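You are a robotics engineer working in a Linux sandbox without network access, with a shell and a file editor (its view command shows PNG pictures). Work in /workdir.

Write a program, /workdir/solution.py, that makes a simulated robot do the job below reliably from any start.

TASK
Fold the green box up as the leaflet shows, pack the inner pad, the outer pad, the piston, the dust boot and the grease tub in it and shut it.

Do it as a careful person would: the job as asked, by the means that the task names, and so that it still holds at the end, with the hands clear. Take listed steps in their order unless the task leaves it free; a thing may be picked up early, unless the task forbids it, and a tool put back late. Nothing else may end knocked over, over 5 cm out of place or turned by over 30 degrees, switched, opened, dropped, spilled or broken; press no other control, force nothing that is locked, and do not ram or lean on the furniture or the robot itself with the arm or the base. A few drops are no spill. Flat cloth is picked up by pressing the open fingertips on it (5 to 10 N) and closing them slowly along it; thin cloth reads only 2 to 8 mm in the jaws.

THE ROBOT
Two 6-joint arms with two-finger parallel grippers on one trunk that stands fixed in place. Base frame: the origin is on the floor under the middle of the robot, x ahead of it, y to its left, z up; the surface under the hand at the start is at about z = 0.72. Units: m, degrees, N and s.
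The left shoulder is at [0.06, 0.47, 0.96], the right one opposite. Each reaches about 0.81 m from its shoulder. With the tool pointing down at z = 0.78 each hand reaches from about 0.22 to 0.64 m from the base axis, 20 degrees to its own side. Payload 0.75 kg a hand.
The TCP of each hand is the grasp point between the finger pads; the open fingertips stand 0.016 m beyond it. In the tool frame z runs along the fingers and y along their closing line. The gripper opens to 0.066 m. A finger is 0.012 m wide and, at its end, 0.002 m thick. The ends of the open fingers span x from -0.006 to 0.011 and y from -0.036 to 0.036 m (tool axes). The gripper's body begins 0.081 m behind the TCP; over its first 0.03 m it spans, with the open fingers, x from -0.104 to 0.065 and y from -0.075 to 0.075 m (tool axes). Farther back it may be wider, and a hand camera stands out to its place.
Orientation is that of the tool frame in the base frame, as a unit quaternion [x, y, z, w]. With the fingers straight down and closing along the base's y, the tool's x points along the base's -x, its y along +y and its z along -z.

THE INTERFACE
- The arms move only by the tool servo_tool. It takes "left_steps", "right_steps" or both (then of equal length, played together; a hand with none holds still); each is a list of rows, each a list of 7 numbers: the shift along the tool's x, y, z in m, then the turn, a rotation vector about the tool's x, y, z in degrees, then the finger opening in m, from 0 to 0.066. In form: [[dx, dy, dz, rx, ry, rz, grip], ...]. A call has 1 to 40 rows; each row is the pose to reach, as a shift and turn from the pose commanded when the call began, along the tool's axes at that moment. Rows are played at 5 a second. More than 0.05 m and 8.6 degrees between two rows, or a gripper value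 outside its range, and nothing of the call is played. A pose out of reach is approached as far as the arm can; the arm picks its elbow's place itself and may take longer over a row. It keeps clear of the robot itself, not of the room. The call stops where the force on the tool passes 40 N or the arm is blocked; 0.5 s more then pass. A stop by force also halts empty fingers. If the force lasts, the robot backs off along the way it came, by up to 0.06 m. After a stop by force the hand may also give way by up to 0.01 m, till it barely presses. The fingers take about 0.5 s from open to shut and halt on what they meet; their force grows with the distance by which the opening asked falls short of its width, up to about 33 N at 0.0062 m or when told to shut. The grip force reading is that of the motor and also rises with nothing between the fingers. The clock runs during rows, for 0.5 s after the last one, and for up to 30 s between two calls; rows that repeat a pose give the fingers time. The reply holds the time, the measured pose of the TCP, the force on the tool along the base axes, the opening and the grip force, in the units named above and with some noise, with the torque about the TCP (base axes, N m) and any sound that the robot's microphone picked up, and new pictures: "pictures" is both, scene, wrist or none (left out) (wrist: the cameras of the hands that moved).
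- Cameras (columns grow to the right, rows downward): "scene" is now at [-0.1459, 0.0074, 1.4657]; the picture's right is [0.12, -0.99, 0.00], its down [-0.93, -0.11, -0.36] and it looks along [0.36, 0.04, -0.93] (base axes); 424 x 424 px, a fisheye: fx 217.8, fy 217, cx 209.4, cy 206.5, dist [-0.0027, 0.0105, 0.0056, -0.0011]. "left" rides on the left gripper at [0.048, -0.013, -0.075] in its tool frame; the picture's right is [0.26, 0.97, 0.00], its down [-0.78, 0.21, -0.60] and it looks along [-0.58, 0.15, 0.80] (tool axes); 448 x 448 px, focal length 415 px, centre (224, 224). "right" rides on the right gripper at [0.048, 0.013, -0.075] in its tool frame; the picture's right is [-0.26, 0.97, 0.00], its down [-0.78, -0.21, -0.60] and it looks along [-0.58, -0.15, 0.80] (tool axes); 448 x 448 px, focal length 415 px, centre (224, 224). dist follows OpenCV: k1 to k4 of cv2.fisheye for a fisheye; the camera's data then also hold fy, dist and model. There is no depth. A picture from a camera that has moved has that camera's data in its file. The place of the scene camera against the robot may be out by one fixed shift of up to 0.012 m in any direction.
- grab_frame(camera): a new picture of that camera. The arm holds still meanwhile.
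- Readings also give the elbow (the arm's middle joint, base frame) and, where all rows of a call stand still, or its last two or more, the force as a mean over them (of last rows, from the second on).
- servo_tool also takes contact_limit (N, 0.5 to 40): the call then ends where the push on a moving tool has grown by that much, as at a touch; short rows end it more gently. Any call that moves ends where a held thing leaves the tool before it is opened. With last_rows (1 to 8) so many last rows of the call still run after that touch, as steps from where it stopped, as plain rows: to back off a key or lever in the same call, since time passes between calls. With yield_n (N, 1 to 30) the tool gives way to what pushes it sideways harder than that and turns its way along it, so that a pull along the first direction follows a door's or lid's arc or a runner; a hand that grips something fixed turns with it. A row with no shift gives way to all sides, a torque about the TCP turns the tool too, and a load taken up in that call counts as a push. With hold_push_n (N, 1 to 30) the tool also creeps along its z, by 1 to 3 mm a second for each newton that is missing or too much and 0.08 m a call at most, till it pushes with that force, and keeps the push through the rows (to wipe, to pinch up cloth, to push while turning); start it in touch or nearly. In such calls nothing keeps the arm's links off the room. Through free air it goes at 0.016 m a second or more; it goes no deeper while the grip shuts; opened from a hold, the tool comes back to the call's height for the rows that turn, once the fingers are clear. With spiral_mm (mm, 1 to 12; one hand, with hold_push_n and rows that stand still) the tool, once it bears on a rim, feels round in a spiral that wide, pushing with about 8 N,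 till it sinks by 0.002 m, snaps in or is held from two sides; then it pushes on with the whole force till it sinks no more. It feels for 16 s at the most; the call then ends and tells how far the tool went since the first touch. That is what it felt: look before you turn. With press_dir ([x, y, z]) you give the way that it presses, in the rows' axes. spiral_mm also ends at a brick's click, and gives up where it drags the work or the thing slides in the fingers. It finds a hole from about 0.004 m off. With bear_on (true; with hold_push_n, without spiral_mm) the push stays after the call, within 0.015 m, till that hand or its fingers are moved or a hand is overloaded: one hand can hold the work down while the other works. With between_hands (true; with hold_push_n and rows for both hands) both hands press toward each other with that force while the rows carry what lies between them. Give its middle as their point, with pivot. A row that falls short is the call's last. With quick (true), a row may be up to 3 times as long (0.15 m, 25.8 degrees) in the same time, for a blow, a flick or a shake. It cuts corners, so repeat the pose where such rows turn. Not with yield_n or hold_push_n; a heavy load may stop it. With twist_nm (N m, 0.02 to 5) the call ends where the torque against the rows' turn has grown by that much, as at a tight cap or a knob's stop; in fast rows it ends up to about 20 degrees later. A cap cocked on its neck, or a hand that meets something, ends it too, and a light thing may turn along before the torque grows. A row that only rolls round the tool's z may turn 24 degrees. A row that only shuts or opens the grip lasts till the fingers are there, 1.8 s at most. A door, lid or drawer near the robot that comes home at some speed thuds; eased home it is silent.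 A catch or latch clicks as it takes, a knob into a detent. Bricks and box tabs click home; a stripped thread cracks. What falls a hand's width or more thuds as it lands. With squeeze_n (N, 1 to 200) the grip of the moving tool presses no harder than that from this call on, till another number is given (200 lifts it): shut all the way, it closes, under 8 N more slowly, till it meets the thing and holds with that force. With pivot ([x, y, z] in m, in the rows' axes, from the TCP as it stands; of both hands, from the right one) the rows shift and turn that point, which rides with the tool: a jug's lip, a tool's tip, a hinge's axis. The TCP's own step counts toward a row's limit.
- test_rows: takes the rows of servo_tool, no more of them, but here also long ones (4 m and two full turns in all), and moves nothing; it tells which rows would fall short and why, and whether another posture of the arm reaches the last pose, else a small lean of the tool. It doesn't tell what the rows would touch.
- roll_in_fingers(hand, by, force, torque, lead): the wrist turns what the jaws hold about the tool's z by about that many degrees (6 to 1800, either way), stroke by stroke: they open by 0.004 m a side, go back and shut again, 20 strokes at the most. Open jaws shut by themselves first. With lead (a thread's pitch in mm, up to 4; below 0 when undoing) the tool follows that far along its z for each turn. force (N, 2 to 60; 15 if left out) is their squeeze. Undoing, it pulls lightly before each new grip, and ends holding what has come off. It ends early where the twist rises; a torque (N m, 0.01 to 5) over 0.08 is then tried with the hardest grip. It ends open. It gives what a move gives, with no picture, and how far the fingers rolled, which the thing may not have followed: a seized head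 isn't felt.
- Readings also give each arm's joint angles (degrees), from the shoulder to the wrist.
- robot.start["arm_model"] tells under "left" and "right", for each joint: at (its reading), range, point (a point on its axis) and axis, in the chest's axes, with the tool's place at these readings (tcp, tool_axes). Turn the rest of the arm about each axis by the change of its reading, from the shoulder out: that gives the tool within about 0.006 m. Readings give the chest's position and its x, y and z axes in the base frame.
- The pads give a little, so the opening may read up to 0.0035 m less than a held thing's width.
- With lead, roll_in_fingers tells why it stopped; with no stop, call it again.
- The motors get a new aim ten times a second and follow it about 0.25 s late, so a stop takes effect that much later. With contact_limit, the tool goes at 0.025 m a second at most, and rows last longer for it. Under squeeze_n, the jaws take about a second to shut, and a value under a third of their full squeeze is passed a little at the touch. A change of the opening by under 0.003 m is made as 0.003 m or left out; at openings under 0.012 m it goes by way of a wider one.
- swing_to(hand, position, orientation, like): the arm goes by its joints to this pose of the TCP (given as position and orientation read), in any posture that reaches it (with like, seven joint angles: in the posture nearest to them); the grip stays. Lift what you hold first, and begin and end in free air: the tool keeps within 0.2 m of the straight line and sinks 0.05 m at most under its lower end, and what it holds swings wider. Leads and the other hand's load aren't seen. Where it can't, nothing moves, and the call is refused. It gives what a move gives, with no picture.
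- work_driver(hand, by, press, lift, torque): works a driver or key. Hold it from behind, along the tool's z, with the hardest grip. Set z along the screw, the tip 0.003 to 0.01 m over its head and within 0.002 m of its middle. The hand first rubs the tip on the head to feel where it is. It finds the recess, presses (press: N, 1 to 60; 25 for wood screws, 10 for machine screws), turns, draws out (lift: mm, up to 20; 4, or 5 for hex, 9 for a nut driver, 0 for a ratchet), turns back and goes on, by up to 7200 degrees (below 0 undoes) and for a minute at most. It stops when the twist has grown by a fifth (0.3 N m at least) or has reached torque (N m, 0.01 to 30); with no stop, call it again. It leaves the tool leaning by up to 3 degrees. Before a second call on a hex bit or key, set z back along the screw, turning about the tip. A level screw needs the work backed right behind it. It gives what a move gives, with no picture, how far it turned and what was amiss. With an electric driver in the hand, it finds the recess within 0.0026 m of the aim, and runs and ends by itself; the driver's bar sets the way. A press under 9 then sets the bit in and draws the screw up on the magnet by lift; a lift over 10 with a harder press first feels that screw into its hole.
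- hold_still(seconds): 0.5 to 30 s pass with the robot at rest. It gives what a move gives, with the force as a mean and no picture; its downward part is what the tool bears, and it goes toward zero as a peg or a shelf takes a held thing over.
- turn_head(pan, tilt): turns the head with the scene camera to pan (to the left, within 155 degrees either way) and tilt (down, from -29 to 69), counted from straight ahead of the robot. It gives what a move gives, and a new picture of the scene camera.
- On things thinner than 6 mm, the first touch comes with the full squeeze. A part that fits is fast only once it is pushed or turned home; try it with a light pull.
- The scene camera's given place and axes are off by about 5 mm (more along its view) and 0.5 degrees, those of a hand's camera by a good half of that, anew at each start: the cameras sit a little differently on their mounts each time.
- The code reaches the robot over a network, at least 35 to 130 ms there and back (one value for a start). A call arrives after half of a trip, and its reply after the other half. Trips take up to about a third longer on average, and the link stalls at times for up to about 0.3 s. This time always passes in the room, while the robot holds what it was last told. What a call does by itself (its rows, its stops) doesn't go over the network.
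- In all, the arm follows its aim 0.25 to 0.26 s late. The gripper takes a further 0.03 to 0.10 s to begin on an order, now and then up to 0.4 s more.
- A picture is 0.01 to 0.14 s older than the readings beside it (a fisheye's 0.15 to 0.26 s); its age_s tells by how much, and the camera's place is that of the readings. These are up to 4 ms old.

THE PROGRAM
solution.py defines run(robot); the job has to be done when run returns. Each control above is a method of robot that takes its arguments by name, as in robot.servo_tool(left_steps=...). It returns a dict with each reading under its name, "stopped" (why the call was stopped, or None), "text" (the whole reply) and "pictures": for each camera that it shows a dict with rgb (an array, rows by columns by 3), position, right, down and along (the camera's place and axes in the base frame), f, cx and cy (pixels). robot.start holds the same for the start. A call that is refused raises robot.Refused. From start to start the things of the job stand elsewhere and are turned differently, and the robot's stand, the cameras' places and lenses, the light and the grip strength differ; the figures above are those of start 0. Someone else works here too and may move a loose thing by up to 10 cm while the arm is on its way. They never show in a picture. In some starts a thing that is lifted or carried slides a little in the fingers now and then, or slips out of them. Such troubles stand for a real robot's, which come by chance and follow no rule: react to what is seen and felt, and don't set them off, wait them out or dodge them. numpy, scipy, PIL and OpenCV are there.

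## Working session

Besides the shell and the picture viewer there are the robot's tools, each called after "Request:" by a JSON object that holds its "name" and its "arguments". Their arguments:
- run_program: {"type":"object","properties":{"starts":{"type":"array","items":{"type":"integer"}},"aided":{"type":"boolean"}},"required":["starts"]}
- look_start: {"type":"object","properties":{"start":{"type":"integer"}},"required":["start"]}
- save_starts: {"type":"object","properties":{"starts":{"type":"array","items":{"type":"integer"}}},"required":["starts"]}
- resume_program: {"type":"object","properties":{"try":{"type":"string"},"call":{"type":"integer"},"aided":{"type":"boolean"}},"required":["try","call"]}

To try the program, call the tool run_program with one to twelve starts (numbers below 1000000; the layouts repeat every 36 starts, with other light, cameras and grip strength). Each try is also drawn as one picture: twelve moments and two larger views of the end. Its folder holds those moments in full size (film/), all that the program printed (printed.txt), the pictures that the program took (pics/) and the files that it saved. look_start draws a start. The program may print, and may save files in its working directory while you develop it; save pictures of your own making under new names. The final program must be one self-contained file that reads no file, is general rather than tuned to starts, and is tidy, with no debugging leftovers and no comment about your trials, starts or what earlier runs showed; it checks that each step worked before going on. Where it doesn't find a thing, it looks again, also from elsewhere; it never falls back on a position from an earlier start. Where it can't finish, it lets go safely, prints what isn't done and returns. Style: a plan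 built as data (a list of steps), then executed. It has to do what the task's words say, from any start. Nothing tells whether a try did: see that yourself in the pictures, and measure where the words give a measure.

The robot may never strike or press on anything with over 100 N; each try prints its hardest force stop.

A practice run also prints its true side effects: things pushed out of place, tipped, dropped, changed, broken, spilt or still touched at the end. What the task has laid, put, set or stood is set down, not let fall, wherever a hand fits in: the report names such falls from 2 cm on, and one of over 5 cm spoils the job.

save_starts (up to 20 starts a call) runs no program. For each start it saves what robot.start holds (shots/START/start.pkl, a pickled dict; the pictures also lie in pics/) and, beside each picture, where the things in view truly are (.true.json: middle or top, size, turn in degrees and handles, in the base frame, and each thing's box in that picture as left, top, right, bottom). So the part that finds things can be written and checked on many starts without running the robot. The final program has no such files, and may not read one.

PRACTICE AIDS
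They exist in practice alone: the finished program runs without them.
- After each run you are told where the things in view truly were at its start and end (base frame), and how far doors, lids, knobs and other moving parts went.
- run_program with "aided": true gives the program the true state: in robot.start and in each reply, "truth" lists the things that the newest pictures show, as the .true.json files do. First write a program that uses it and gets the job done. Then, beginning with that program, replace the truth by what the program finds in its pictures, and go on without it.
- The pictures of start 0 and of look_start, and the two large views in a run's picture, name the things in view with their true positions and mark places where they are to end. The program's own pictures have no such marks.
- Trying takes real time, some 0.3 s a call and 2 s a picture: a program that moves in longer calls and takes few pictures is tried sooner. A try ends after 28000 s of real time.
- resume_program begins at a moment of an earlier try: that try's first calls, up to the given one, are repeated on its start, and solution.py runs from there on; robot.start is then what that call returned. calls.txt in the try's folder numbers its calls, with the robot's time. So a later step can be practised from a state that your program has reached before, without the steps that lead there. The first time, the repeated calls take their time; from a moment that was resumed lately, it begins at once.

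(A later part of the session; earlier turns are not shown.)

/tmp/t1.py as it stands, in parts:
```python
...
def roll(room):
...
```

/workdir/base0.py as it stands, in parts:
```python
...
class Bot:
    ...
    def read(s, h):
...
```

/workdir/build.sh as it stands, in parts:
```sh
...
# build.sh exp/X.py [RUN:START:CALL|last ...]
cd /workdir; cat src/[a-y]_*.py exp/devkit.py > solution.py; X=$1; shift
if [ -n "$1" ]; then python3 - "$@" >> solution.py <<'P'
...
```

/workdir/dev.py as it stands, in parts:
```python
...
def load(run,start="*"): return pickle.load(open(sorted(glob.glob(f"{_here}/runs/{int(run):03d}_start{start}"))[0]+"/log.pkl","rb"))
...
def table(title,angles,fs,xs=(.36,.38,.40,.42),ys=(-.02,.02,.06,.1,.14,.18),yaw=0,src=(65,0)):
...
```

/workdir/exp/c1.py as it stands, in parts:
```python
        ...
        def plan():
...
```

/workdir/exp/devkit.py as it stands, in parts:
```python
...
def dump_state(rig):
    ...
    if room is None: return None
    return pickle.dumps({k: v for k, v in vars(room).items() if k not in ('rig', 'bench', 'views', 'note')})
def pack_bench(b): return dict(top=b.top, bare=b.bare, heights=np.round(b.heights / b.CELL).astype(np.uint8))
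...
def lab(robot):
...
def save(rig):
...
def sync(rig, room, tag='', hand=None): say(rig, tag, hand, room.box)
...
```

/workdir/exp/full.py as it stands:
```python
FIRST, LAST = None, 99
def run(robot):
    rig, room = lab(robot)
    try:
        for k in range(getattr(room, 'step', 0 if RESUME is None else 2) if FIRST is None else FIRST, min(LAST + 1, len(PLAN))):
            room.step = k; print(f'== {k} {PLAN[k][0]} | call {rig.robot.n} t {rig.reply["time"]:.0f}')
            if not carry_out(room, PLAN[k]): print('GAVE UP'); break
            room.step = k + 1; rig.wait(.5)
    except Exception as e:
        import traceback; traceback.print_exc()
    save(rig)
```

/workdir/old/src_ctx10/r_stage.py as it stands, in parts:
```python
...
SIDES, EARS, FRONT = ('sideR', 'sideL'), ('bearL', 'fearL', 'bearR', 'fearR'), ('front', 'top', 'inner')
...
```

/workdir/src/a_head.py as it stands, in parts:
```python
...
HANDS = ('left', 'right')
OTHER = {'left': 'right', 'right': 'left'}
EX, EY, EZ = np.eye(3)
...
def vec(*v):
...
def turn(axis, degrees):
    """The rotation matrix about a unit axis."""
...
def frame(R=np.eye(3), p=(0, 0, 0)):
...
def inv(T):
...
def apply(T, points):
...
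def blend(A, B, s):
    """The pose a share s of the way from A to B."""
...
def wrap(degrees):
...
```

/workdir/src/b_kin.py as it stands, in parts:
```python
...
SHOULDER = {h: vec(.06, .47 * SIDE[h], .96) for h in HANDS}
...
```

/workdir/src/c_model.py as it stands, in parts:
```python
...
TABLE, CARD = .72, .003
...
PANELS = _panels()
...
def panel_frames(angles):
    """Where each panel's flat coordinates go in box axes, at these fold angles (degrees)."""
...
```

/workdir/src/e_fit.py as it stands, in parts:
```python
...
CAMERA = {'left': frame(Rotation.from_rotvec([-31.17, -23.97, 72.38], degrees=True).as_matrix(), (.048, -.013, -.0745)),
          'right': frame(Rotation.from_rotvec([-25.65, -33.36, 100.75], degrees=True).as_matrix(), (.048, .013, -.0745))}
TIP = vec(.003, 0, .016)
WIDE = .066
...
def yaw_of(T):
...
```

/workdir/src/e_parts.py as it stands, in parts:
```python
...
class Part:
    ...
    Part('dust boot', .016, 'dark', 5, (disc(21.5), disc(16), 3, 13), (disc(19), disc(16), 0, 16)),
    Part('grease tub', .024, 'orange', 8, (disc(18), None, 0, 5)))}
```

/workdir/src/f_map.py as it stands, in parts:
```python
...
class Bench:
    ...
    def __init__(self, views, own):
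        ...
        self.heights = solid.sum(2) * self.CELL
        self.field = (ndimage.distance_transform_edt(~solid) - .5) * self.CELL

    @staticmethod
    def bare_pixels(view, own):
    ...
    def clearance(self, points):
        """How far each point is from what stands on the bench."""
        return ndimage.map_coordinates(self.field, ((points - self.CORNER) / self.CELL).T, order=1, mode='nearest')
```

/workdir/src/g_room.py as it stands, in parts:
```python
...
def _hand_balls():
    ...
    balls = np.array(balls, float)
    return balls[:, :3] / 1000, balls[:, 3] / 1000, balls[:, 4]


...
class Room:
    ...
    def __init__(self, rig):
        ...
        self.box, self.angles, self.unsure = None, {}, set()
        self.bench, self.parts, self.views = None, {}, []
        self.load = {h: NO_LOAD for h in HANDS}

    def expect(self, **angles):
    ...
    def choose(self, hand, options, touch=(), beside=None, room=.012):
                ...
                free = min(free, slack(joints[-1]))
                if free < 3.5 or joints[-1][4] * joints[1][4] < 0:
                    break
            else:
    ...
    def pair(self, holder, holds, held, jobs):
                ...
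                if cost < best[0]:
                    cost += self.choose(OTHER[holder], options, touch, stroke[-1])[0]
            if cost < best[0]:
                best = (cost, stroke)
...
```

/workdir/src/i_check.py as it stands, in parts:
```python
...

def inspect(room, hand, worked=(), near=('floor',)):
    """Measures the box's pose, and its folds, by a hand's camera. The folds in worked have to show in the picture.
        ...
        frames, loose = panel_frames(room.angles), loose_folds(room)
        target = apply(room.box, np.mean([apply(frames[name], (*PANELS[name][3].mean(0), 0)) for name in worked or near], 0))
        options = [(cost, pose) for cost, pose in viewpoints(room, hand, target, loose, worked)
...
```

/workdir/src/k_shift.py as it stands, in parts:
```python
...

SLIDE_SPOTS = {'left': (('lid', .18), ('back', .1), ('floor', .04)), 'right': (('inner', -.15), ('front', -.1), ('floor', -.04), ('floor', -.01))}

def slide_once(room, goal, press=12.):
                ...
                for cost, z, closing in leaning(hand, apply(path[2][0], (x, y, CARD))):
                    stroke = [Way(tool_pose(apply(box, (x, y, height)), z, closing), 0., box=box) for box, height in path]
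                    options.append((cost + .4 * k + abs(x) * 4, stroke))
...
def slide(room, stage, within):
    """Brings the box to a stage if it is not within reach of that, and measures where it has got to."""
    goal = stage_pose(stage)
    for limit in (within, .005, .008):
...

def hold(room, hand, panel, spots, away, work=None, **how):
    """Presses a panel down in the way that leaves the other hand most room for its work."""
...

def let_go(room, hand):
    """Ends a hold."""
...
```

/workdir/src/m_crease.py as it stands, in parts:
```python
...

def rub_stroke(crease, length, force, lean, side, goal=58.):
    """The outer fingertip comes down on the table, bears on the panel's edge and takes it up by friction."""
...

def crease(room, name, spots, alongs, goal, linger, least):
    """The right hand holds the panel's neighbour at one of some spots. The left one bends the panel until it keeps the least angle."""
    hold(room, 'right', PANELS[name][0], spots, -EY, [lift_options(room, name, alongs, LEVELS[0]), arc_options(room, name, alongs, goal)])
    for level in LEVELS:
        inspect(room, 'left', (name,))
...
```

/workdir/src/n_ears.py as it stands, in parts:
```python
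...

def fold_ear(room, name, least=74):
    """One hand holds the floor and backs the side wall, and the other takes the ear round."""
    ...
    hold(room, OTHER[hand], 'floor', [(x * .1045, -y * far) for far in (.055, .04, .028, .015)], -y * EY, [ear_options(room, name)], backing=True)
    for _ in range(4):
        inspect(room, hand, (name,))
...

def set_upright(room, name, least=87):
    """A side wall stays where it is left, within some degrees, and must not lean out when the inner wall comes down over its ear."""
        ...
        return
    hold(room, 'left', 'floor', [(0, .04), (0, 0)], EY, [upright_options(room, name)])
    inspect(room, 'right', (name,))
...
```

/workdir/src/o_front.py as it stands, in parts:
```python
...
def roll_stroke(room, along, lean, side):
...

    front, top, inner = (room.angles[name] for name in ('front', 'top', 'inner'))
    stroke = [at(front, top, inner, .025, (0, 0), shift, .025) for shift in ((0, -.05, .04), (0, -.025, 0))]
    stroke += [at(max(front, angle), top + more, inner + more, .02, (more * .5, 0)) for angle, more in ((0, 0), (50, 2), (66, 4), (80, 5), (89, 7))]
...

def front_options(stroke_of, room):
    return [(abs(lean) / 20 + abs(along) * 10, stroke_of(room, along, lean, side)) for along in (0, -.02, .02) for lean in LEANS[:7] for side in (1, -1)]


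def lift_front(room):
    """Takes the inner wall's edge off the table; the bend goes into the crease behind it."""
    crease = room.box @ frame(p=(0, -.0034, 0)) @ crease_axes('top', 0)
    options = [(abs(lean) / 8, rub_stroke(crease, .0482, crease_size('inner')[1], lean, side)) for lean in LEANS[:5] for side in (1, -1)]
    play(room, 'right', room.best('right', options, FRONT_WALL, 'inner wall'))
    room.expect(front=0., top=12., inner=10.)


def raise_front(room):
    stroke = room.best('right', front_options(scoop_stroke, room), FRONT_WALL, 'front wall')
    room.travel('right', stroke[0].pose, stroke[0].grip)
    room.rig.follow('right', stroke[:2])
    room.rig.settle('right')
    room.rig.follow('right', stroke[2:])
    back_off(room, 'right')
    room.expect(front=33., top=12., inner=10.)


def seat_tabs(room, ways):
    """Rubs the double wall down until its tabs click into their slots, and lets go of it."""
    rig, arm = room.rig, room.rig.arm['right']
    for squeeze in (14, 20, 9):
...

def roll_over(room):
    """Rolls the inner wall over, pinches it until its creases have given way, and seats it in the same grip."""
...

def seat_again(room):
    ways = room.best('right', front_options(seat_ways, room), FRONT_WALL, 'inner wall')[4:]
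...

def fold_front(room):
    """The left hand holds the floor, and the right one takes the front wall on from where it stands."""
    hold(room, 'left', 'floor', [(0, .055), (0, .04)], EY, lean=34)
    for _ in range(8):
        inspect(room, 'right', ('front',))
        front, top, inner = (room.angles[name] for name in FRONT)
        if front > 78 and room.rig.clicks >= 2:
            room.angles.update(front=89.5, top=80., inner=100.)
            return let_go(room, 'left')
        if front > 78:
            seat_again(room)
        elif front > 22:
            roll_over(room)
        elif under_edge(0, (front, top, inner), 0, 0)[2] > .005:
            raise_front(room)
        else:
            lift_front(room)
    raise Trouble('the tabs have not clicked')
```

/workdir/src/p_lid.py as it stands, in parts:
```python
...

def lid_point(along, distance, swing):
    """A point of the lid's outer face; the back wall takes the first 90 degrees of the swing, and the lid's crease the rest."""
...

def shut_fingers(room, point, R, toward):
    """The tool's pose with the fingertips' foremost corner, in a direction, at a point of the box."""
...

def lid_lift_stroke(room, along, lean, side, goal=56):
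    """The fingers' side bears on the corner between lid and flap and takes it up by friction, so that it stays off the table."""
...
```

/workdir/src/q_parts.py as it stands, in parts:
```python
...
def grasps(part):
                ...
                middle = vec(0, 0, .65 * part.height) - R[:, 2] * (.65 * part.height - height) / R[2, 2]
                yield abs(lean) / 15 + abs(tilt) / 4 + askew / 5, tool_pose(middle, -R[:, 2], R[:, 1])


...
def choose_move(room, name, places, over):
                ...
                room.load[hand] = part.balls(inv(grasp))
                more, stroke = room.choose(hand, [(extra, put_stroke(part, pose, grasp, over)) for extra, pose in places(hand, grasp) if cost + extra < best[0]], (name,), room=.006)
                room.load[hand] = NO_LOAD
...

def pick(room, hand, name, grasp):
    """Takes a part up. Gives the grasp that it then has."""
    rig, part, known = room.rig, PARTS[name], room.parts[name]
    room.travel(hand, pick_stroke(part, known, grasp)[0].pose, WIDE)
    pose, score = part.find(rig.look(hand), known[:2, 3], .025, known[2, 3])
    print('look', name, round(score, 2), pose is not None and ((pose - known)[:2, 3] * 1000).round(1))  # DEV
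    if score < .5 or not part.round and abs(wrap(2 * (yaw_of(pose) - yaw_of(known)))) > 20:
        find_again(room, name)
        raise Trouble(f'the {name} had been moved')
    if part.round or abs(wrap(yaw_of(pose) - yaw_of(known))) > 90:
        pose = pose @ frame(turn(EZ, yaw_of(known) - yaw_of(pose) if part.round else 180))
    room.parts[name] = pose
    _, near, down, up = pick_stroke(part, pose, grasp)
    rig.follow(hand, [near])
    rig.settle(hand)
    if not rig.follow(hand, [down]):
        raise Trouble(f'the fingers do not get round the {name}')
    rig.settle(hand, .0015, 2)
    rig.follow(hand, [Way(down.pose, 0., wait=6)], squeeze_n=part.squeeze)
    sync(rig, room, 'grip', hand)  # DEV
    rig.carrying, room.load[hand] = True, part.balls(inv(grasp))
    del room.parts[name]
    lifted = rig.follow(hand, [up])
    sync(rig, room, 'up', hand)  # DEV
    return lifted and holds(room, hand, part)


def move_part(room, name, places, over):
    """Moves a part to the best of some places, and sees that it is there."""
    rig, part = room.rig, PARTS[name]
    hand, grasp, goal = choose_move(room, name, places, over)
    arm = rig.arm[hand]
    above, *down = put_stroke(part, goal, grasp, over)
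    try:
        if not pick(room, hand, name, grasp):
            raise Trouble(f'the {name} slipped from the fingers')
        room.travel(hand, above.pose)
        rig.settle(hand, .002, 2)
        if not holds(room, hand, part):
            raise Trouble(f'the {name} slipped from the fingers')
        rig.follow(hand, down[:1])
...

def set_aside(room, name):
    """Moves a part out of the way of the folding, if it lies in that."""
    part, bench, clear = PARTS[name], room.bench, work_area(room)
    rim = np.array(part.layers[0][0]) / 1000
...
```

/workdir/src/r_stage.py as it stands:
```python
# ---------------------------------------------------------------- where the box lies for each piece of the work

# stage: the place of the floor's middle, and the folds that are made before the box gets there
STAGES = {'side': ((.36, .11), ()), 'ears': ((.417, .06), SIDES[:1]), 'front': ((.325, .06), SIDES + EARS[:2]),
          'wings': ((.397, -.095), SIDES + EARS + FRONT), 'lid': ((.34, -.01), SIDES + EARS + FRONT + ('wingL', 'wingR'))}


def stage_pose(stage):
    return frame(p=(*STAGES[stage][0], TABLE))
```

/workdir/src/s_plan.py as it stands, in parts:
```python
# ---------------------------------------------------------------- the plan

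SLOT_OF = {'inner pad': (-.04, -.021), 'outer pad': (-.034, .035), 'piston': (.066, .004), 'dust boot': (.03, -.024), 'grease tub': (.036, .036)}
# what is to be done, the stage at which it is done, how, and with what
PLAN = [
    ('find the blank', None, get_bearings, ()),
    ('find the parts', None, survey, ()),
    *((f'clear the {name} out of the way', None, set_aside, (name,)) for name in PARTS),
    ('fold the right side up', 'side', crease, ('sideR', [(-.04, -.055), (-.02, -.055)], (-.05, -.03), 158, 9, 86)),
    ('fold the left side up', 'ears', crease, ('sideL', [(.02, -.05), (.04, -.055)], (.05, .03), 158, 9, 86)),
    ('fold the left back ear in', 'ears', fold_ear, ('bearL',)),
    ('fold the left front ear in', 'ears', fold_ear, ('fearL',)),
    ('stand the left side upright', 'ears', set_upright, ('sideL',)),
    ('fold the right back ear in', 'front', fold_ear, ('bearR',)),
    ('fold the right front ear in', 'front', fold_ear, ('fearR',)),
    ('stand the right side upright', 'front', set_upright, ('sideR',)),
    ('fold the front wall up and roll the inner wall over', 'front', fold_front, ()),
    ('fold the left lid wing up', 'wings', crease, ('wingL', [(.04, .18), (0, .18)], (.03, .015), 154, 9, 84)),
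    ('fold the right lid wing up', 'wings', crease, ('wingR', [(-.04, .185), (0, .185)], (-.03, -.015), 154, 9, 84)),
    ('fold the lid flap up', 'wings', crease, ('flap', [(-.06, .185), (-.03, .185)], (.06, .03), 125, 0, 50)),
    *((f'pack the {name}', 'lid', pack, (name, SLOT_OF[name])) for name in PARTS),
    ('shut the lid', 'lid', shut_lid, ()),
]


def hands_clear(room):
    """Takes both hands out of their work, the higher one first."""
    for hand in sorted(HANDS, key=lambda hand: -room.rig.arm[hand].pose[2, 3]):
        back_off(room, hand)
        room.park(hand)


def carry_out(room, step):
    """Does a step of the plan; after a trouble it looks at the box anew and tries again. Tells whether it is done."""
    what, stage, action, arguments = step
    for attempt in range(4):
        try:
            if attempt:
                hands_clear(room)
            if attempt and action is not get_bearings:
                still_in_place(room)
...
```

```bash
cd /workdir; cp -r src old/src_ctx12a; python3 - <<'EOF'
import re
def edit(p, *pairs):
    s=open(p).read()
    for a,b in pairs:
        assert s.count(a)==1, (p,a,s.count(a))
        s=s.replace(a,b)
    open(p,'w').write(s)
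def cut(p,a,b,new):
    s=open(p).read(); i=s.index(a); j=s.index(b,i) if b else len(s)
    open(p,'w').write(s[:i]+new+s[j:])

edit('src/f_map.py',
 ("        self.field = (ndimage.distance_transform_edt(~solid) - .5) * self.CELL\n",
  "        self.field = (ndimage.distance_transform_edt(~solid) - .5) * self.CELL\n        self.inland = ndimage.distance_transform_edt(self.top) * self.CELL\n"),
 ("order=1, mode='nearest')\n", "order=1, mode='nearest')\n\n    def support(self, point):\n        \"\"\"How far a place is from the bench's edge.\"\"\"\n        return ndimage.map_coordinates(self.inland, ((point - self.CORNER) / self.CELL)[:2, None], order=1)[0]\n"))
edit('exp/devkit.py', ("    return b\n", "    b.inland = ndimage.distance_transform_edt(b.top) * b.CELL\n    return b\n"),
 ("('rig', 'bench', 'views', 'note')","('rig', 'bench', 'views', 'note', 'work_area')"))
edit('src/g_room.py',
 ("        self.bench, self.parts, self.views = None, {}, []\n","        self.bench, self.parts, self.views = None, {}, []\n        self.stages, self.work_area = {}, None\n"),
 ("                if free < 3.5 or joints[-1][4] * joints[1][4] < 0:\n",
  "                if free < 3.5 or joints[-1][4] * joints[1][4] < 0 or way.force[2] < -6 and self.bench.support(apply(way.pose, TIP)) < .014:\n"),
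 ("stroke[-1])[0]\n","max(stroke, key=lambda way: -way.force[2]))[0]\n"))
edit('src/k_shift.py',
 ("stroke = [Way(tool_pose(apply(box, (x, y, height)), z, closing), 0., box=box) for box, height in path]",
  "stroke = [Way(tool_pose(apply(box, (x, y, height)), z, closing), 0., -EZ * press, box=box) for box, height in path]"),
 ("goal = stage_pose(stage)","goal = room.stages[stage]"),
 ("('floor', -.04), ('floor', -.01))}","('floor', -.04), ('floor', -.01), ('floor', .02))}"))
cut('src/k_shift.py','def hold(room','def let_go','''def hold(room, hand, options, held, jobs):
    """Presses the box down in that one of some ways which leaves the other hand most room for its jobs."""
    room.park(OTHER[hand])
    cost, stroke = room.pair(hand, options, held, jobs)
    if stroke is None:
        raise Trouble('no way for both hands')
    print('pair cost %.2f' % cost, hand, stroke[0].pose[:3, 2].round(2))  # DEV
    room.travel(hand, stroke[0].pose, 0.)
    confirm(room)
    room.rig.follow(hand, stroke[1:])


''')
cut('src/m_crease.py','def rub_stroke','def rub_stroke','')
cut('src/m_crease.py','def crease(room','    for level in LEVELS','''def crease_hold(room, name, spots, alongs, goal, *_):
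    jobs = [lift_options(room, name, alongs, LEVELS[0]), arc_options(room, name, alongs, goal)]
    return 'right', hold_options(room, 'right', spots, -EY), (PANELS[name][0],), jobs


def crease(room, name, spots, alongs, goal, linger, least):
    """The right hand holds the panel's neighbour at one of some spots. The left one bends the panel until it keeps the least angle."""
    hold(room, *crease_hold(room, name, spots, alongs, goal))
''')
cut('src/n_ears.py','def fold_ear','    for _ in range(4)','''def ear_hold(room, name):
    x, y, _ = np.sign(PANELS[name][1])
    holder, spots = 'right' if y > 0 else 'left', [(x * .1045, -y * far) for far in (.055, .04, .028, .015)]
    return holder, hold_options(room, holder, spots, -y * EY, backing=True), ('floor', *SIDES), [ear_options(room, name)]


def fold_ear(room, name, least=74):
    """One hand holds the floor and backs the side wall, and the other takes the ear round."""
    side = PANELS[name][0]
    room.angles[side] = 84.
    holding = ear_hold(room, name)
    hand = OTHER[holding[0]]
    hold(room, *holding)
''')
edit('src/n_ears.py',
 ("def set_upright(room","def upright_hold(room, name):\n    return 'left', hold_options(room, 'left', [(0, .04), (0, 0)], EY), ('floor',), [upright_options(room, name)]\n\n\ndef set_upright(room"),
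 ("hold(room, 'left', 'floor', [(0, .04), (0, 0)], EY, [upright_options(room, name)])","hold(room, *upright_hold(room, name))"))

# ---- front
edit('src/o_front.py',
 ("    front, top, inner = (room.angles[name] for name in ('front', 'top', 'inner'))\n    stroke = [at(front",
  "    front, top, inner = np.maximum([room.angles.get(name, 0.) for name in FRONT], (22, 0, 0))\n    stroke = [at(front"))
cut('src/o_front.py','def front_options','def raise_front','''def front_options(stroke_of, room):
    return [(abs(lean) / 20 + abs(along) * 10, stroke_of(room, along, lean, side)) for along in (0, -.02, .02) for lean in LEANS[:7] for side in (1, -1)]


def rub_options(room):
    crease = room.box @ frame(p=(0, -.0034, 0)) @ crease_axes('top', 0)
    return [(abs(lean) / 8, rub_stroke(crease, .0482, crease_size('inner')[1], lean, side)) for lean in LEANS[:5] for side in (1, -1)]


def roll_options(room):
    return front_options(lambda *how: (roll_stroke(*how), [pinch_way(*how)], seat_ways(*how)), room)


def front_hold(room):
    jobs = [roll_options(room)] + [front_options(scoop_stroke, room), rub_options(room)] * (room.angles.get('front', 0) < 22)
    return 'left', hold_options(room, 'left', [(0, .055), (0, .04)], EY, lean=34), ('floor',), [(options, FRONT_WALL) for options in jobs]


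def lift_front(room):
    """Takes the inner wall's edge off the table; the bend goes into the crease behind it."""
    play(room, 'right', room.best('right', rub_options(room), FRONT_WALL, 'inner wall'))
    room.expect(front=0., top=12., inner=10.)


''')
cut('src/o_front.py','def roll_over','def seat_again','''def pinch_walls(room, pinch):
    """Squeezes the double wall until its creases have given way. Tells whether it is then as thin as it should be."""
    rig, arm = room.rig, room.rig.arm['right']
    for attempt in range(3):
        if attempt:
            opening = arm.width + .006
            rig.follow('right', [Way(arm.aim, opening, wait=2), Way(pinch.pose, opening, -10 * EZ, .004, wait=3)])
        if not rig.follow('right', [pinch]):
            return False
        rig.wait(9)
        sync(rig, room, 'pinch', 'right')  # DEV
        if arm.width < .0135:
            return True
    return False


def roll_over(room):
    """Rolls the inner wall over, pinches it, and seats it in the same grip."""
    rig = room.rig
    (above, *roll), (pinch,), seat = room.best('right', roll_options(room), FRONT_WALL, 'inner wall')
    room.travel('right', above.pose, above.grip)
    rolled = rig.follow('right', roll, squeeze_n=200)
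    sync(rig, room, 'roll', 'right')  # DEV
    if rolled:
        pinch_walls(room, pinch)
    if rolled and not rig.arm['right'].astray:
        rig.follow('right', seat[:3], squeeze_n=14)
        sync(rig, room, 'rub', 'right')  # DEV
        seat_tabs(room, seat[3:])
    back_off(room, 'right')
    room.expect(front=89., top=80., inner=100.)


''')
cut('src/o_front.py','def fold_front',None,'''def fold_front(room):
    """The left hand holds the floor, and the right one takes the front wall on from where it stands."""
    hold(room, *front_hold(room))
    rolled = False
    for _ in range(8):
        inspect(room, 'right', ('front',))
        front, top, inner = (room.angles[name] for name in FRONT)
        if front > 78 and room.rig.clicks >= 2:
            room.angles.update(front=89.5, top=80., inner=100.)
            return let_go(room, 'left')
        if front > 78:
            seat_again(room)
        elif rolled:
            raise Trouble('the inner wall has sprung back')
        elif front > 22:
            roll_over(room)
            rolled = True
        elif under_edge(0, (front, top, inner), 0, 0)[2] > .005:
            raise_front(room)
        else:
            lift_front(room)
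    raise Trouble('the tabs have not clicked')


''')
edit('src/o_front.py',("""    if rolled:
        pinch_walls(room, pinch)
    if rolled and not rig.arm['right'].astray:
""","""    if rolled and pinch_walls(room, pinch):
"""),("""Tells whether it is then as thin as it should be.""","""Tells whether the hand still has it."""),
("""        if arm.width < .0135:
            return True
    return False
""","""        if arm.width < .0135:
            break
    return True
"""))

# ---- lid
cut('src/p_lid.py','def lid_point','def shut_fingers','''def lid_point(along, distance, swing, kept=0.):
    """A point of the lid's outer face. The back wall takes the swing until it stands, apart from what the lid's crease has kept."""
    back = min(swing - kept, 90)
    return apply(panel_frames({'back': back, 'lid': swing - back})['lid'], (along, LID_HINGE + distance, 0))


def swing_of(room):
    return room.angles.get('back', 0.) + room.angles.get('lid', 0.)


''')
cut('src/p_lid.py','def lid_lift_stroke',None,'''def hook_stroke(room, along, lean, side):
    """The fingertips take the flap from behind and carry the lid up by it, so that the lid then stays off the table."""
    def at(swing, force, shift=(0, 0, 0), step=.012):
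        T = panel_frames({'back': .75 * swing, 'lid': min(.33 * swing, 18), 'flap': room.angles['flap'] + min(6, swing / 3)})['flap']
        return lid_finger(room, apply(T, (along, FLAP_HINGE + .021, 0)) + shift, 50, lean, side, T[:3, 2], force, step)

    start = max(0, swing_of(room))
    stroke = [at(start, 0, (0, .04, .05), .025), at(start, 0, (0, .025, 0), .025), at(start, 2, step=.006)]
    stroke += [at(swing, 3.5, step=.008 if swing < 20 else .012) for swing in np.linspace(start + 3, 64, 11)]
    return stroke + [at(swing, 1, step=.02) for swing in (50, 38, 28)] + [at(20, 0, (0, .015, 0)), at(20, 0, (0, .045, 0), .025)]


def lid_way(room, how, swing, distance, force, step=.012, wait=0, shift=(0, 0, 0), kept=0.):
    along, lean, side = how
    point = lid_point(along, distance, swing, kept) + shift
    return lid_finger(room, point, np.interp(swing, (55, 110), (50, 28)), lean, side, turn(EX, max(swing, 60)) @ EZ, force, step, wait)


def swing_stroke(room, *how):
    """The fingers get behind the lid and take it over, drawing it outward a little, so that the back wall stands up first."""
    start, kept = np.clip(swing_of(room) - 10, 3, 118), max(0., room.angles.get('lid', 0.))

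    def at(swing, **more):
        distance = np.interp(swing, (9, 55, 112, 122, 130, 143), (.124, .118, .128, .09, .05, .052))
        force = np.interp(swing, (20, 60, 112, 130), (0, 1.5, 2, 4.5)) * (swing > start)
        return lid_way(room, how, swing, distance, force, kept=kept, **more)

    stroke = [at(start, step=.025, shift=(0, .06, .03)), at(start, step=.025, shift=(0, .045, 0)), at(start)]
    return stroke + [at(swing, wait=5 * (swing == 100)) for swing in (20, 30, 40, 50, 60, 70, 80, 90, 100, 112, 122, 130, 143) if swing > start + 3]


def home_stroke(room, *how):
    """Presses the lid down once its flap is in the tray."""
    home = lid_way(room, how, 180, .062, 15, .004, 4)
    return [lid_way(room, how, 165, .06, 0, .025, shift=(0, .01, .05)), lid_way(room, how, 172, .06, 10, .004), home, Way(raised(home.pose, .06), 0.)]


def steer_stroke(room, along, lean, side):
    """The fingers' upright side pushes the flap's edge in until it hangs over the tray. Then they lean out of the lid's way, and leave."""
    def at(y, z, slope, force=0., step=.025):
        R = tool_pose(np.zeros(3), turn(EY, lean) @ turn(EX, 17 + 3 * side + slope) @ -EZ, side * EX)[:3, :3]
        return Way(shut_fingers(room, vec(along, y, z), R, EY), 0., room.box[:3, :3] @ EY * force, step)

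    return ([at(-.115, .1, 4), at(-.108, .072, 4), at(-.086, .069, 4, 0, .008), at(-.073, .062, 4, 4, .005), at(-.06, .0565, 4, 5, .005)],
            [at(-.0605, .0565, 20, 5, .008)], [at(-.085, .06, 20, 0, .01), at(-.11, .11, 20)])


def ridge_stroke(room, along, lean, side):
    """Shut fingers press the front wall down, and lean out of the flap's way."""
    def at(shift, force=(0, 0, 0), step=.025):
        way = lid_finger(room, vec(along, -.0735, .052) + shift, -45, lean, side, -EZ, 0, step)
        way.force = room.box[:3, :3] @ force
        return way

    return [at((0, -.03, .06)), at((0, 0, .008)), at((0, 0, 0), step=.004), at((0, 0, 0), (0, 0, -17)), at((0, 0, 0), (0, 5, -18))]


LID_WAYS = [(abs(lean) / 15 + abs(along) * 10, (along, lean, side)) for along in (0, -.03) for lean in LEANS[:5] for side in (1, -1)]


def lid_options(stroke_of, room):
    return [(cost, stroke_of(room, *how)) for cost, how in LID_WAYS]


def lid_hold(room):
    jobs = [swing_stroke] + [hook_stroke] * (swing_of(room) < 13)
    return 'right', lid_options(ridge_stroke, room), FRONT_WALL, [(lid_options(stroke_of, room), LID) for stroke_of in jobs]


def do_lid_stroke(room, stroke_of):
    """Plays the best stroke of a kind with the left hand, and tells which one that was."""
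    options = lid_options(stroke_of, room)
    stroke = room.best('left', options, LID, 'lid')
    room.travel('left', stroke[0].pose, 0.)
    done = room.rig.follow('left', stroke[1:])
    sync(room.rig, room, stroke_of.__name__, 'left')  # DEV
    room.expect(back=room.angles['back'])
    if not done:
        raise Trouble('the lid does not follow the hand')
    return next(how for (_, how), (_, option) in zip(LID_WAYS, options) if option is stroke)


def tuck_flap_in(room, how):
    """The left hand has the lid half down. The right one leaves the front wall, and steers the flap in behind it."""
    rig, helper = room.rig, room.rig.arm['right']

    def lower(swing, force):
        way = lid_way(room, how, swing, .056, force, .004, 2)
        if not (rig.follow('left', [way]) and rig.press_home('left', way.force, 1.5, force + 6)):
            raise Trouble('the lid does not go down')
        sync(rig, room, 'lower', 'left')  # DEV

    rig.follow('right', [Way(helper.aim, 0.), Way(frame(p=room.box[:3, :3] @ (0, -.04, .015)) @ helper.aim, 0., step=.012)])
    lower(156, 4)
    room.expect(back=89., lid=67.)
    inspect(room, 'right', ('back',), near=('front',))
    if room.angles['back'] < 80 or not 145 < swing_of(room) < 166:
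        raise Trouble('the lid does not stand as it should')
    error = np.clip(swing_of(room) - 156, -4, 6)
    lower(157 - error, 4)
    room.angles.update(back=89., lid=68.)
    (above, near, *push), lean_out, leave = room.best('right', lid_options(steer_stroke, room), LID + FRONT_WALL, 'flap')
    room.travel('right', above.pose, 0.)
    rig.follow('right', [near])
    rig.settle('right')
    rig.follow('right', push)
    sync(rig, room, 'steer', 'right')  # DEV
    lower(163 - error, 8)
    rig.follow('right', lean_out)
    sync(rig, room, 'lean', 'right')  # DEV
    lower(169 - error, 11)
    rig.follow('right', leave)
    sync(rig, room, 'away', 'right')  # DEV
    rig.follow('left', home_stroke(room, *how)[1:])
    sync(rig, room, 'home', 'left')  # DEV


def shut_lid(room):
    """Takes the lid on from where it stands, until it is seen to be shut."""
    for _ in range(6):
        inspect(room, 'left', ('back',), near=('back', 'lid'))
        if room.angles['back'] > 80 and swing_of(room) > 175:
            return
        if swing_of(room) > 162:
            do_lid_stroke(room, home_stroke)
        else:
            if not room.rig.arm['right'].bearing:
                hold(room, *lid_hold(room))
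            if swing_of(room) < 13:
                do_lid_stroke(room, hook_stroke)
                room.expect(back=19., lid=4.)
                continue
            tuck_flap_in(room, do_lid_stroke(room, swing_stroke))
        room.expect(back=88., lid=92.)
        room.angles['flap'] = 86.
        room.park('right')
    raise Trouble('it does not stay shut')


''')

# ---- parts
edit('src/e_parts.py',("'orange', 8,","'orange', 14,"))
edit('src/q_parts.py',
 ("                yield abs(lean) / 15 + abs(tilt) / 4 + askew / 5, tool_pose(middle, -R[:, 2], R[:, 1])\n",
  "                grasp = tool_pose(middle, -R[:, 2], R[:, 1])\n                slant = np.degrees(np.arccos(-(grasp @ CAMERA['right'])[2, 2]))\n                yield abs(lean) / 15 + abs(tilt) / 4 + askew / 5 + max(0, slant - 42) / 12, grasp\n"),
 ("(name,), room=.006)","(name,), room=.01)"))
cut('src/q_parts.py','def pick(room','def set_aside','''def pick(room, hand, name, grasp):
    """Takes a part up. Gives the pose that it had."""
    rig, part, known = room.rig, PARTS[name], room.parts[name]
    room.travel(hand, pick_stroke(part, known, grasp)[0].pose, WIDE)
    pose, score = part.find(rig.look(hand), known[:2, 3], .025, known[2, 3])
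    print('look', name, round(score, 2), pose is not None and ((pose - known)[:2, 3] * 1000).round(1))  # DEV
    if score < .5 or not part.round and abs(wrap(2 * (yaw_of(pose) - yaw_of(known)))) > 20:
        raise Trouble(f'the {name} is not where it was')
    if part.round or abs(wrap(yaw_of(pose) - yaw_of(known))) > 90:
        pose = pose @ frame(turn(EZ, yaw_of(known) - yaw_of(pose) if part.round else 180))
    room.parts[name] = pose
    _, near, down, up = pick_stroke(part, pose, grasp)
    rig.follow(hand, [near])
    rig.settle(hand)
    if not rig.follow(hand, [down]):
        raise Trouble(f'the fingers do not get round the {name}')
    rig.settle(hand, .0015, 2)
    rig.follow(hand, [Way(down.pose, 0., wait=6)], squeeze_n=part.squeeze)
    sync(rig, room, 'grip', hand)  # DEV
    if not holds(room, hand, part) or rig.arm[hand].width > 2 * part.half[1] + .004:
        rig.follow(hand, [Way(down.pose, down.grip, wait=3), near], squeeze_n=200)
        raise Trouble(f'the {name} is not between the fingers')
    rig.carrying, room.load[hand] = True, part.balls(inv(grasp))
    del room.parts[name]
    rig.follow(hand, [up])
    sync(rig, room, 'up', hand)  # DEV
    return pose


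def put(room, hand, name, grasp, goal, over):
    """Carries the part that a hand holds to a pose, sets it down and lets go of it."""
    rig, part, arm = room.rig, PARTS[name], room.rig.arm[hand]
    above, near, down = put_stroke(part, goal, grasp, over)

    def still_held():
        if not holds(room, hand, part):
            raise Trouble(f'the {name} has slipped from the fingers')

    still_held()
    room.travel(hand, above.pose)
    rig.settle(hand, .002, 2)
    still_held()
    rig.follow(hand, [near])
    rig.settle(hand, .0015, 2)
    still_held()
    rig.follow(hand, [Way(down.pose, 0., -3 * EZ, down.step, wait=2)])
    sync(rig, room, 'down', hand)  # DEV
    rig.carrying, room.load[hand], room.parts[name] = False, NO_LOAD, goal
    opening = max(arm.width + .006, 2 * part.half[1] + .005)
    rig.follow(hand, [Way(arm.aim, opening, wait=3), Way(raised(arm.aim, .02), opening, step=.008), Way(above.pose, opening)], squeeze_n=200)


def move_part(room, name, places, over):
    """Moves a part to the best of some places, and sees where it then lies. A part that is not taken, or is lost, is looked for anew."""
    rig, part = room.rig, PARTS[name]
    hand, grasp, goal = choose_move(room, name, places, over)
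    try:
        origin = pick(room, hand, name, grasp)
        put(room, hand, name, grasp, goal, over)
    except Trouble:
        if rig.carrying and holds(room, hand, part):
            with suppress(Trouble):
                put(room, hand, name, grasp, origin, over)
        if rig.carrying:
            below = frame(origin[:3, :3], (*(rig.arm[hand].pose @ inv(grasp))[:2, 3], TABLE))
            rig.carrying, room.load[hand], room.parts[name] = False, NO_LOAD, below
        back_off(room, hand)
        find_again(room, name)
        raise
    place = goal[:3, 3]
    view = look_at(room, hand, place + .1 * (SHOULDER[hand] - place) * (1, 1, 0) + EZ * .22, place)
    pose, score = part.find(view, place[:2], .025, place[2]) if view else (None, 0)
    print('put', name, round(score, 2), pose is not None and (((pose - goal)[:2, 3] * 1000).round(1), round(wrap(yaw_of(pose) - yaw_of(goal)))))  # DEV
    if score > .5:
        room.parts[name] = pose
    else:
        with suppress(Trouble):
            find_again(room, name)


''')
edit('src/q_parts.py',("room.bench, work_area(room)","room.bench, room.work_area"))
edit('src/i_check.py',("def inspect(room, hand, worked=(), near=('floor',)):","def inspect(room, hand, worked=(), near=()):"),
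 ("for name in worked or near], 0))","for name in near or worked or ('floor',)], 0))"))

open('src/r_stage.py','w').write('''# ---------------------------------------------------------------- where the box lies for each piece of the work

# The places of the floor's middle at which both arms work best, if nothing is in the way.
STAGES = {'side': (.36, .11), 'ears': (.417, .06), 'front': (.32, .06), 'wings': (.397, -.095), 'lid': (.34, -.01)}
SHIFTS = sorted((vec(x, y, 0) * .014 for x in range(-2, 6) for y in range(-2, 7)), key=np.linalg.norm)


def low_rim(angles):
    """Points along the outline of the box as it is folded so far."""
    frames = panel_frames(angles)
    rims = [(name, a + (b - a) * s) for name, (*_, outline) in PANELS.items() for a, b in zip(outline, np.roll(outline, 1, 0)) for s in np.linspace(0, 1, 8)]
    return np.array([apply(frames[name], (*point, CARD)) for name, point in rims])


def place_cost(room, start, pose, rim):
    """What it costs to slide the box close by other things, or to have it near the bench's edge."""
    gaps = [room.bench.clearance(apply(blend(start, pose, s), rim)).min() for s in np.linspace(0, 1, 7)]
    return 400 * max(0, min(.014, gaps[0]) - min(gaps)) + 150 * max(0, .06 - room.bench.support(pose[:3, 3]))


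def rehearse(room, steps, angles, limit):
    """The cost of the hardest of some steps, with the box where room has it; nothing moves."""
    worst = 0.
    for step in steps:
        if step.holding and worst < limit:
            room.angles = dict(angles)
            worst = max(worst, room.pair(*step.holding(room, *step.arguments))[0])
        angles = angles | step.makes
    return worst


def choose_stages(room, easy=4.5):
    """Finds the place for each stage, and how far each spot of the bench is from where the box, or a finger beside it, will be."""
    trial, angles, start, solids = Room(room.rig), {}, room.box, []
    room.rig.room = room  # DEV
    trial.bench = room.bench
    for stage, middle in STAGES.items():
        steps, rim, best = [step for step in PLAN if step.stage == stage], low_rim(angles), (np.inf, None)
        poses = [frame(p=shift + (*middle, TABLE)) for shift in SHIFTS]
        costs = [20 * np.linalg.norm(shift) + place_cost(room, start, pose, rim) for shift, pose in zip(SHIFTS, poses)]
        for k in np.argsort(costs):
            if costs[k] + easy < best[0]:
                trial.box = poses[k]
                best = min(best, (costs[k] + max(easy, rehearse(trial, steps, angles, best[0] - costs[k])), poses[k]), key=lambda pair: pair[0])
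        if best[1] is None:
            raise Trouble(f'no room for the work on the {stage}')
        print('stage', stage, best[1][:2, 3].round(3), 'cost %.1f' % best[0])  # DEV
        frames = panel_frames(angles)
        for s in np.linspace(0, 1, 7):
            solids += [block(blend(start, best[1], s) @ frames[name], (*outline.min(0), 0), (*outline.max(0), CARD)) for name, (*_, outline) in PANELS.items()]
        room.stages[stage] = start = best[1]
        for step in steps:
            angles = angles | step.makes
    solids.append(block(room.stages['front'], (-.06, -.22, 0), (.06, 0, CARD)))
    room.work_area = distances(room.bench.places.reshape(-1, 3), solids).reshape(room.bench.top.shape)


''')
open('src/s_plan.py','w').write('''# ---------------------------------------------------------------- the plan

class Step:
    """What is to be done, at which stage, and by which action; how the box is held for that, the folds that it makes, and those that it needs."""

    def __init__(self, what, stage, action, *arguments, holding=None, makes=None, needs=None):
        self.what, self.stage, self.action, self.arguments = what, stage, action, arguments
        self.holding, self.makes, self.needs = holding, makes or {}, needs or {}


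def crease_step(what, stage, name, spots, alongs, goal, linger, least):
    return Step(f'fold the {what} up', stage, crease, name, spots, alongs, goal, linger, least, holding=crease_hold, makes={name: least + 4.})


def ear_step(what, stage, name):
    return Step(f'fold the {what} in', stage, fold_ear, name, holding=ear_hold, makes={name: 90., PANELS[name][0]: 85.})


def upright_step(what, stage, name):
    return Step(f'stand the {what} upright', stage, set_upright, name, holding=upright_hold, makes={name: 90.})


SLOT_OF = {'inner pad': (-.043, -.022), 'outer pad': (-.04, .036), 'piston': (.069, .008), 'dust boot': (.033, -.026), 'grease tub': (.03, .038)}
PLAN = [
    Step('find the blank', None, get_bearings),
    Step('find the parts', None, survey),
    Step('find room for the work', None, choose_stages),
    *(Step(f'clear the {name} out of the way', None, set_aside, name) for name in PARTS),
    crease_step('right side', 'side', 'sideR', [(-.04, -.055), (-.02, -.055)], (-.05, -.03), 158, 9, 86),
    crease_step('left side', 'ears', 'sideL', [(.02, -.05), (.04, -.055)], (.05, .03), 158, 9, 86),
    ear_step('left back ear', 'ears', 'bearL'),
    ear_step('left front ear', 'ears', 'fearL'),
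    upright_step('left side', 'ears', 'sideL'),
    ear_step('right back ear', 'front', 'bearR'),
    ear_step('right front ear', 'front', 'fearR'),
    upright_step('right side', 'front', 'sideR'),
    Step('fold the front wall up and roll the inner wall over', 'front', fold_front, holding=front_hold,
         makes={'front': 89.5, 'top': 80., 'inner': 100.}, needs={'fearL': 55, 'sideL': 85.5, 'fearR': 55, 'sideR': 85.5}),
    crease_step('left lid wing', 'wings', 'wingL', [(.04, .18), (0, .18)], (.03, .015), 154, 9, 84),
    crease_step('right lid wing', 'wings', 'wingR', [(-.04, .185), (0, .185)], (-.03, -.015), 154, 9, 84),
    crease_step('lid flap', 'wings', 'flap', [(-.06, .185), (-.03, .185)], (.06, .03), 125, 0, 50),
    *(Step(f'pack the {name}', 'lid', pack, name, SLOT_OF[name]) for name in PARTS),
    Step('shut the lid', 'lid', shut_lid, holding=lid_hold),
]
ATTEMPTS = 6


def hands_clear(room):
    """Takes both hands out of their work, the one that only holds it last."""
    for hand in sorted(HANDS, key=lambda hand: (room.rig.arm[hand].bearing, -room.rig.arm[hand].pose[2, 3])):
        back_off(room, hand)
        room.park(hand)


def take_stock(room, number):
    """After a trouble in a step: clears the hands, measures the box anew, and gives the number of the step to go on with."""
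    step = PLAN[number]
    hands_clear(room)
    if step.stage is None:
        return number
    still_in_place(room)
    room.unsure |= set(step.needs)
    inspect(room, 'left')
    undone = [name for name, least in step.needs.items() if name not in room.unsure and room.angles[name] < least]
    return min((max(k for k in range(number) if name in PLAN[k].makes) for name in undone), default=number)


def carry_out(room, number=0):
    """Goes through the plan. Gives the number of the step that could not be done, or the plan's length."""
    failures, troubled = [0] * len(PLAN), False
    while number < len(PLAN) and failures[number] < ATTEMPTS:
        try:
            if troubled:
                number = take_stock(room, number)
            step = PLAN[number]
            room.step = number; print(f'== {number} {step.what} | call {room.rig.robot.n} t {room.rig.reply["time"]:.0f}')  # DEV
            if step.stage and (troubled or step.stage != PLAN[number - 1].stage or gap_between(room.box, room.stages[step.stage]) > .02):
                slide(room, step.stage, .005 if failures[number] > 1 else .01)
            step.action(room, *step.arguments)
            number, troubled = number + 1, False
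            room.step = number; room.rig.wait(.5)  # DEV
        except (Trouble, room.rig.robot.Refused) as trouble:
            print(f'{PLAN[number].what}: {trouble}')
            failures[number] += 1
            troubled = True
    return number


''')
open('exp/full.py','w').write('''def run(robot):
    rig, room = lab(robot)
    try:
        if carry_out(room, getattr(room, 'step', 0)) < len(PLAN): print('GAVE UP')
        hands_clear(room); rig.look('scene'); rig.wait(.5); sync(rig, room, 'END')
    except Exception as e:
        import traceback; traceback.print_exc()
    save(rig)
''')
EOF
cat src/a_head.py | head -20; cat build.sh sumry.sh
```

```text
import re

import numpy as np
import cv2
from scipy import ndimage
from scipy.spatial.distance import cdist
from scipy.spatial.transform import Rotation

HANDS = ('left', 'right')
OTHER = {'left': 'right', 'right': 'left'}
EX, EY, EZ = np.eye(3)


# ---------------------------------------------------------------- rigid motions

def vec(*v):
    return np.array(v, float)


def unit(v):
#!/bin/bash
# build.sh exp/X.py [RUN:START:CALL|last ...]
cd /workdir; cat src/[a-y]_*.py exp/devkit.py > solution.py; X=$1; shift
if [ -n "$1" ]; then python3 - "$@" >> solution.py <<'P'
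import sys,glob,zlib,base64,pickle
out=[]
for spec in sys.argv[1:]:
    run,start,call=spec.split(':')
    f=glob.glob(f'/workdir/runs/{int(run):03d}_start{start}')[0]; A=pickle.load(open(f+'/log.pkl','rb'))
    e=[e for e in A if 'reply' in e and (call=='last' or e['n']<=int(call))][-1]
    n=[int(l.split()[0]) for l in open(f+'/calls.txt') if l.split()[0].isdigit() and abs(float(l.split()[1])-e['reply']['time'])<.06 and 'grab' not in l][-1]
    b=pickle.dumps(dict(n=n,time=e['reply']['time'],arms=e['arms'],scene_error=e['scene_error'],clicks=e.get('clicks',0),state=pickle.loads(e['state']),bench=A[-1]['bench']))
    out.append(base64.b64encode(zlib.compress(b)).decode()); print('try',f.split('/')[-1],'call',n,file=sys.stderr)
print('RESUME =',repr(out))
P
else echo 'RESUME = None' >> solution.py; fi
cat $X >> solution.py; python3 -m py_compile solution.py
#!/bin/bash
# sumry.sh RUN : troubles and progress of each start
for d in runs/$(printf %03d $1)_start*; do echo "# $d: $(grep '^==' $d/printed.txt | tail -1)"; grep -v '^==\|^[0-9]\|^head\|^slide\|^pair\|^parts\|^calib\|^look\|^put\| cost [0-9]\|left the tool' $d/printed.txt | cut -c1-${2:-110} | sed 's/(the readings.*//' | uniq -c; done
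```

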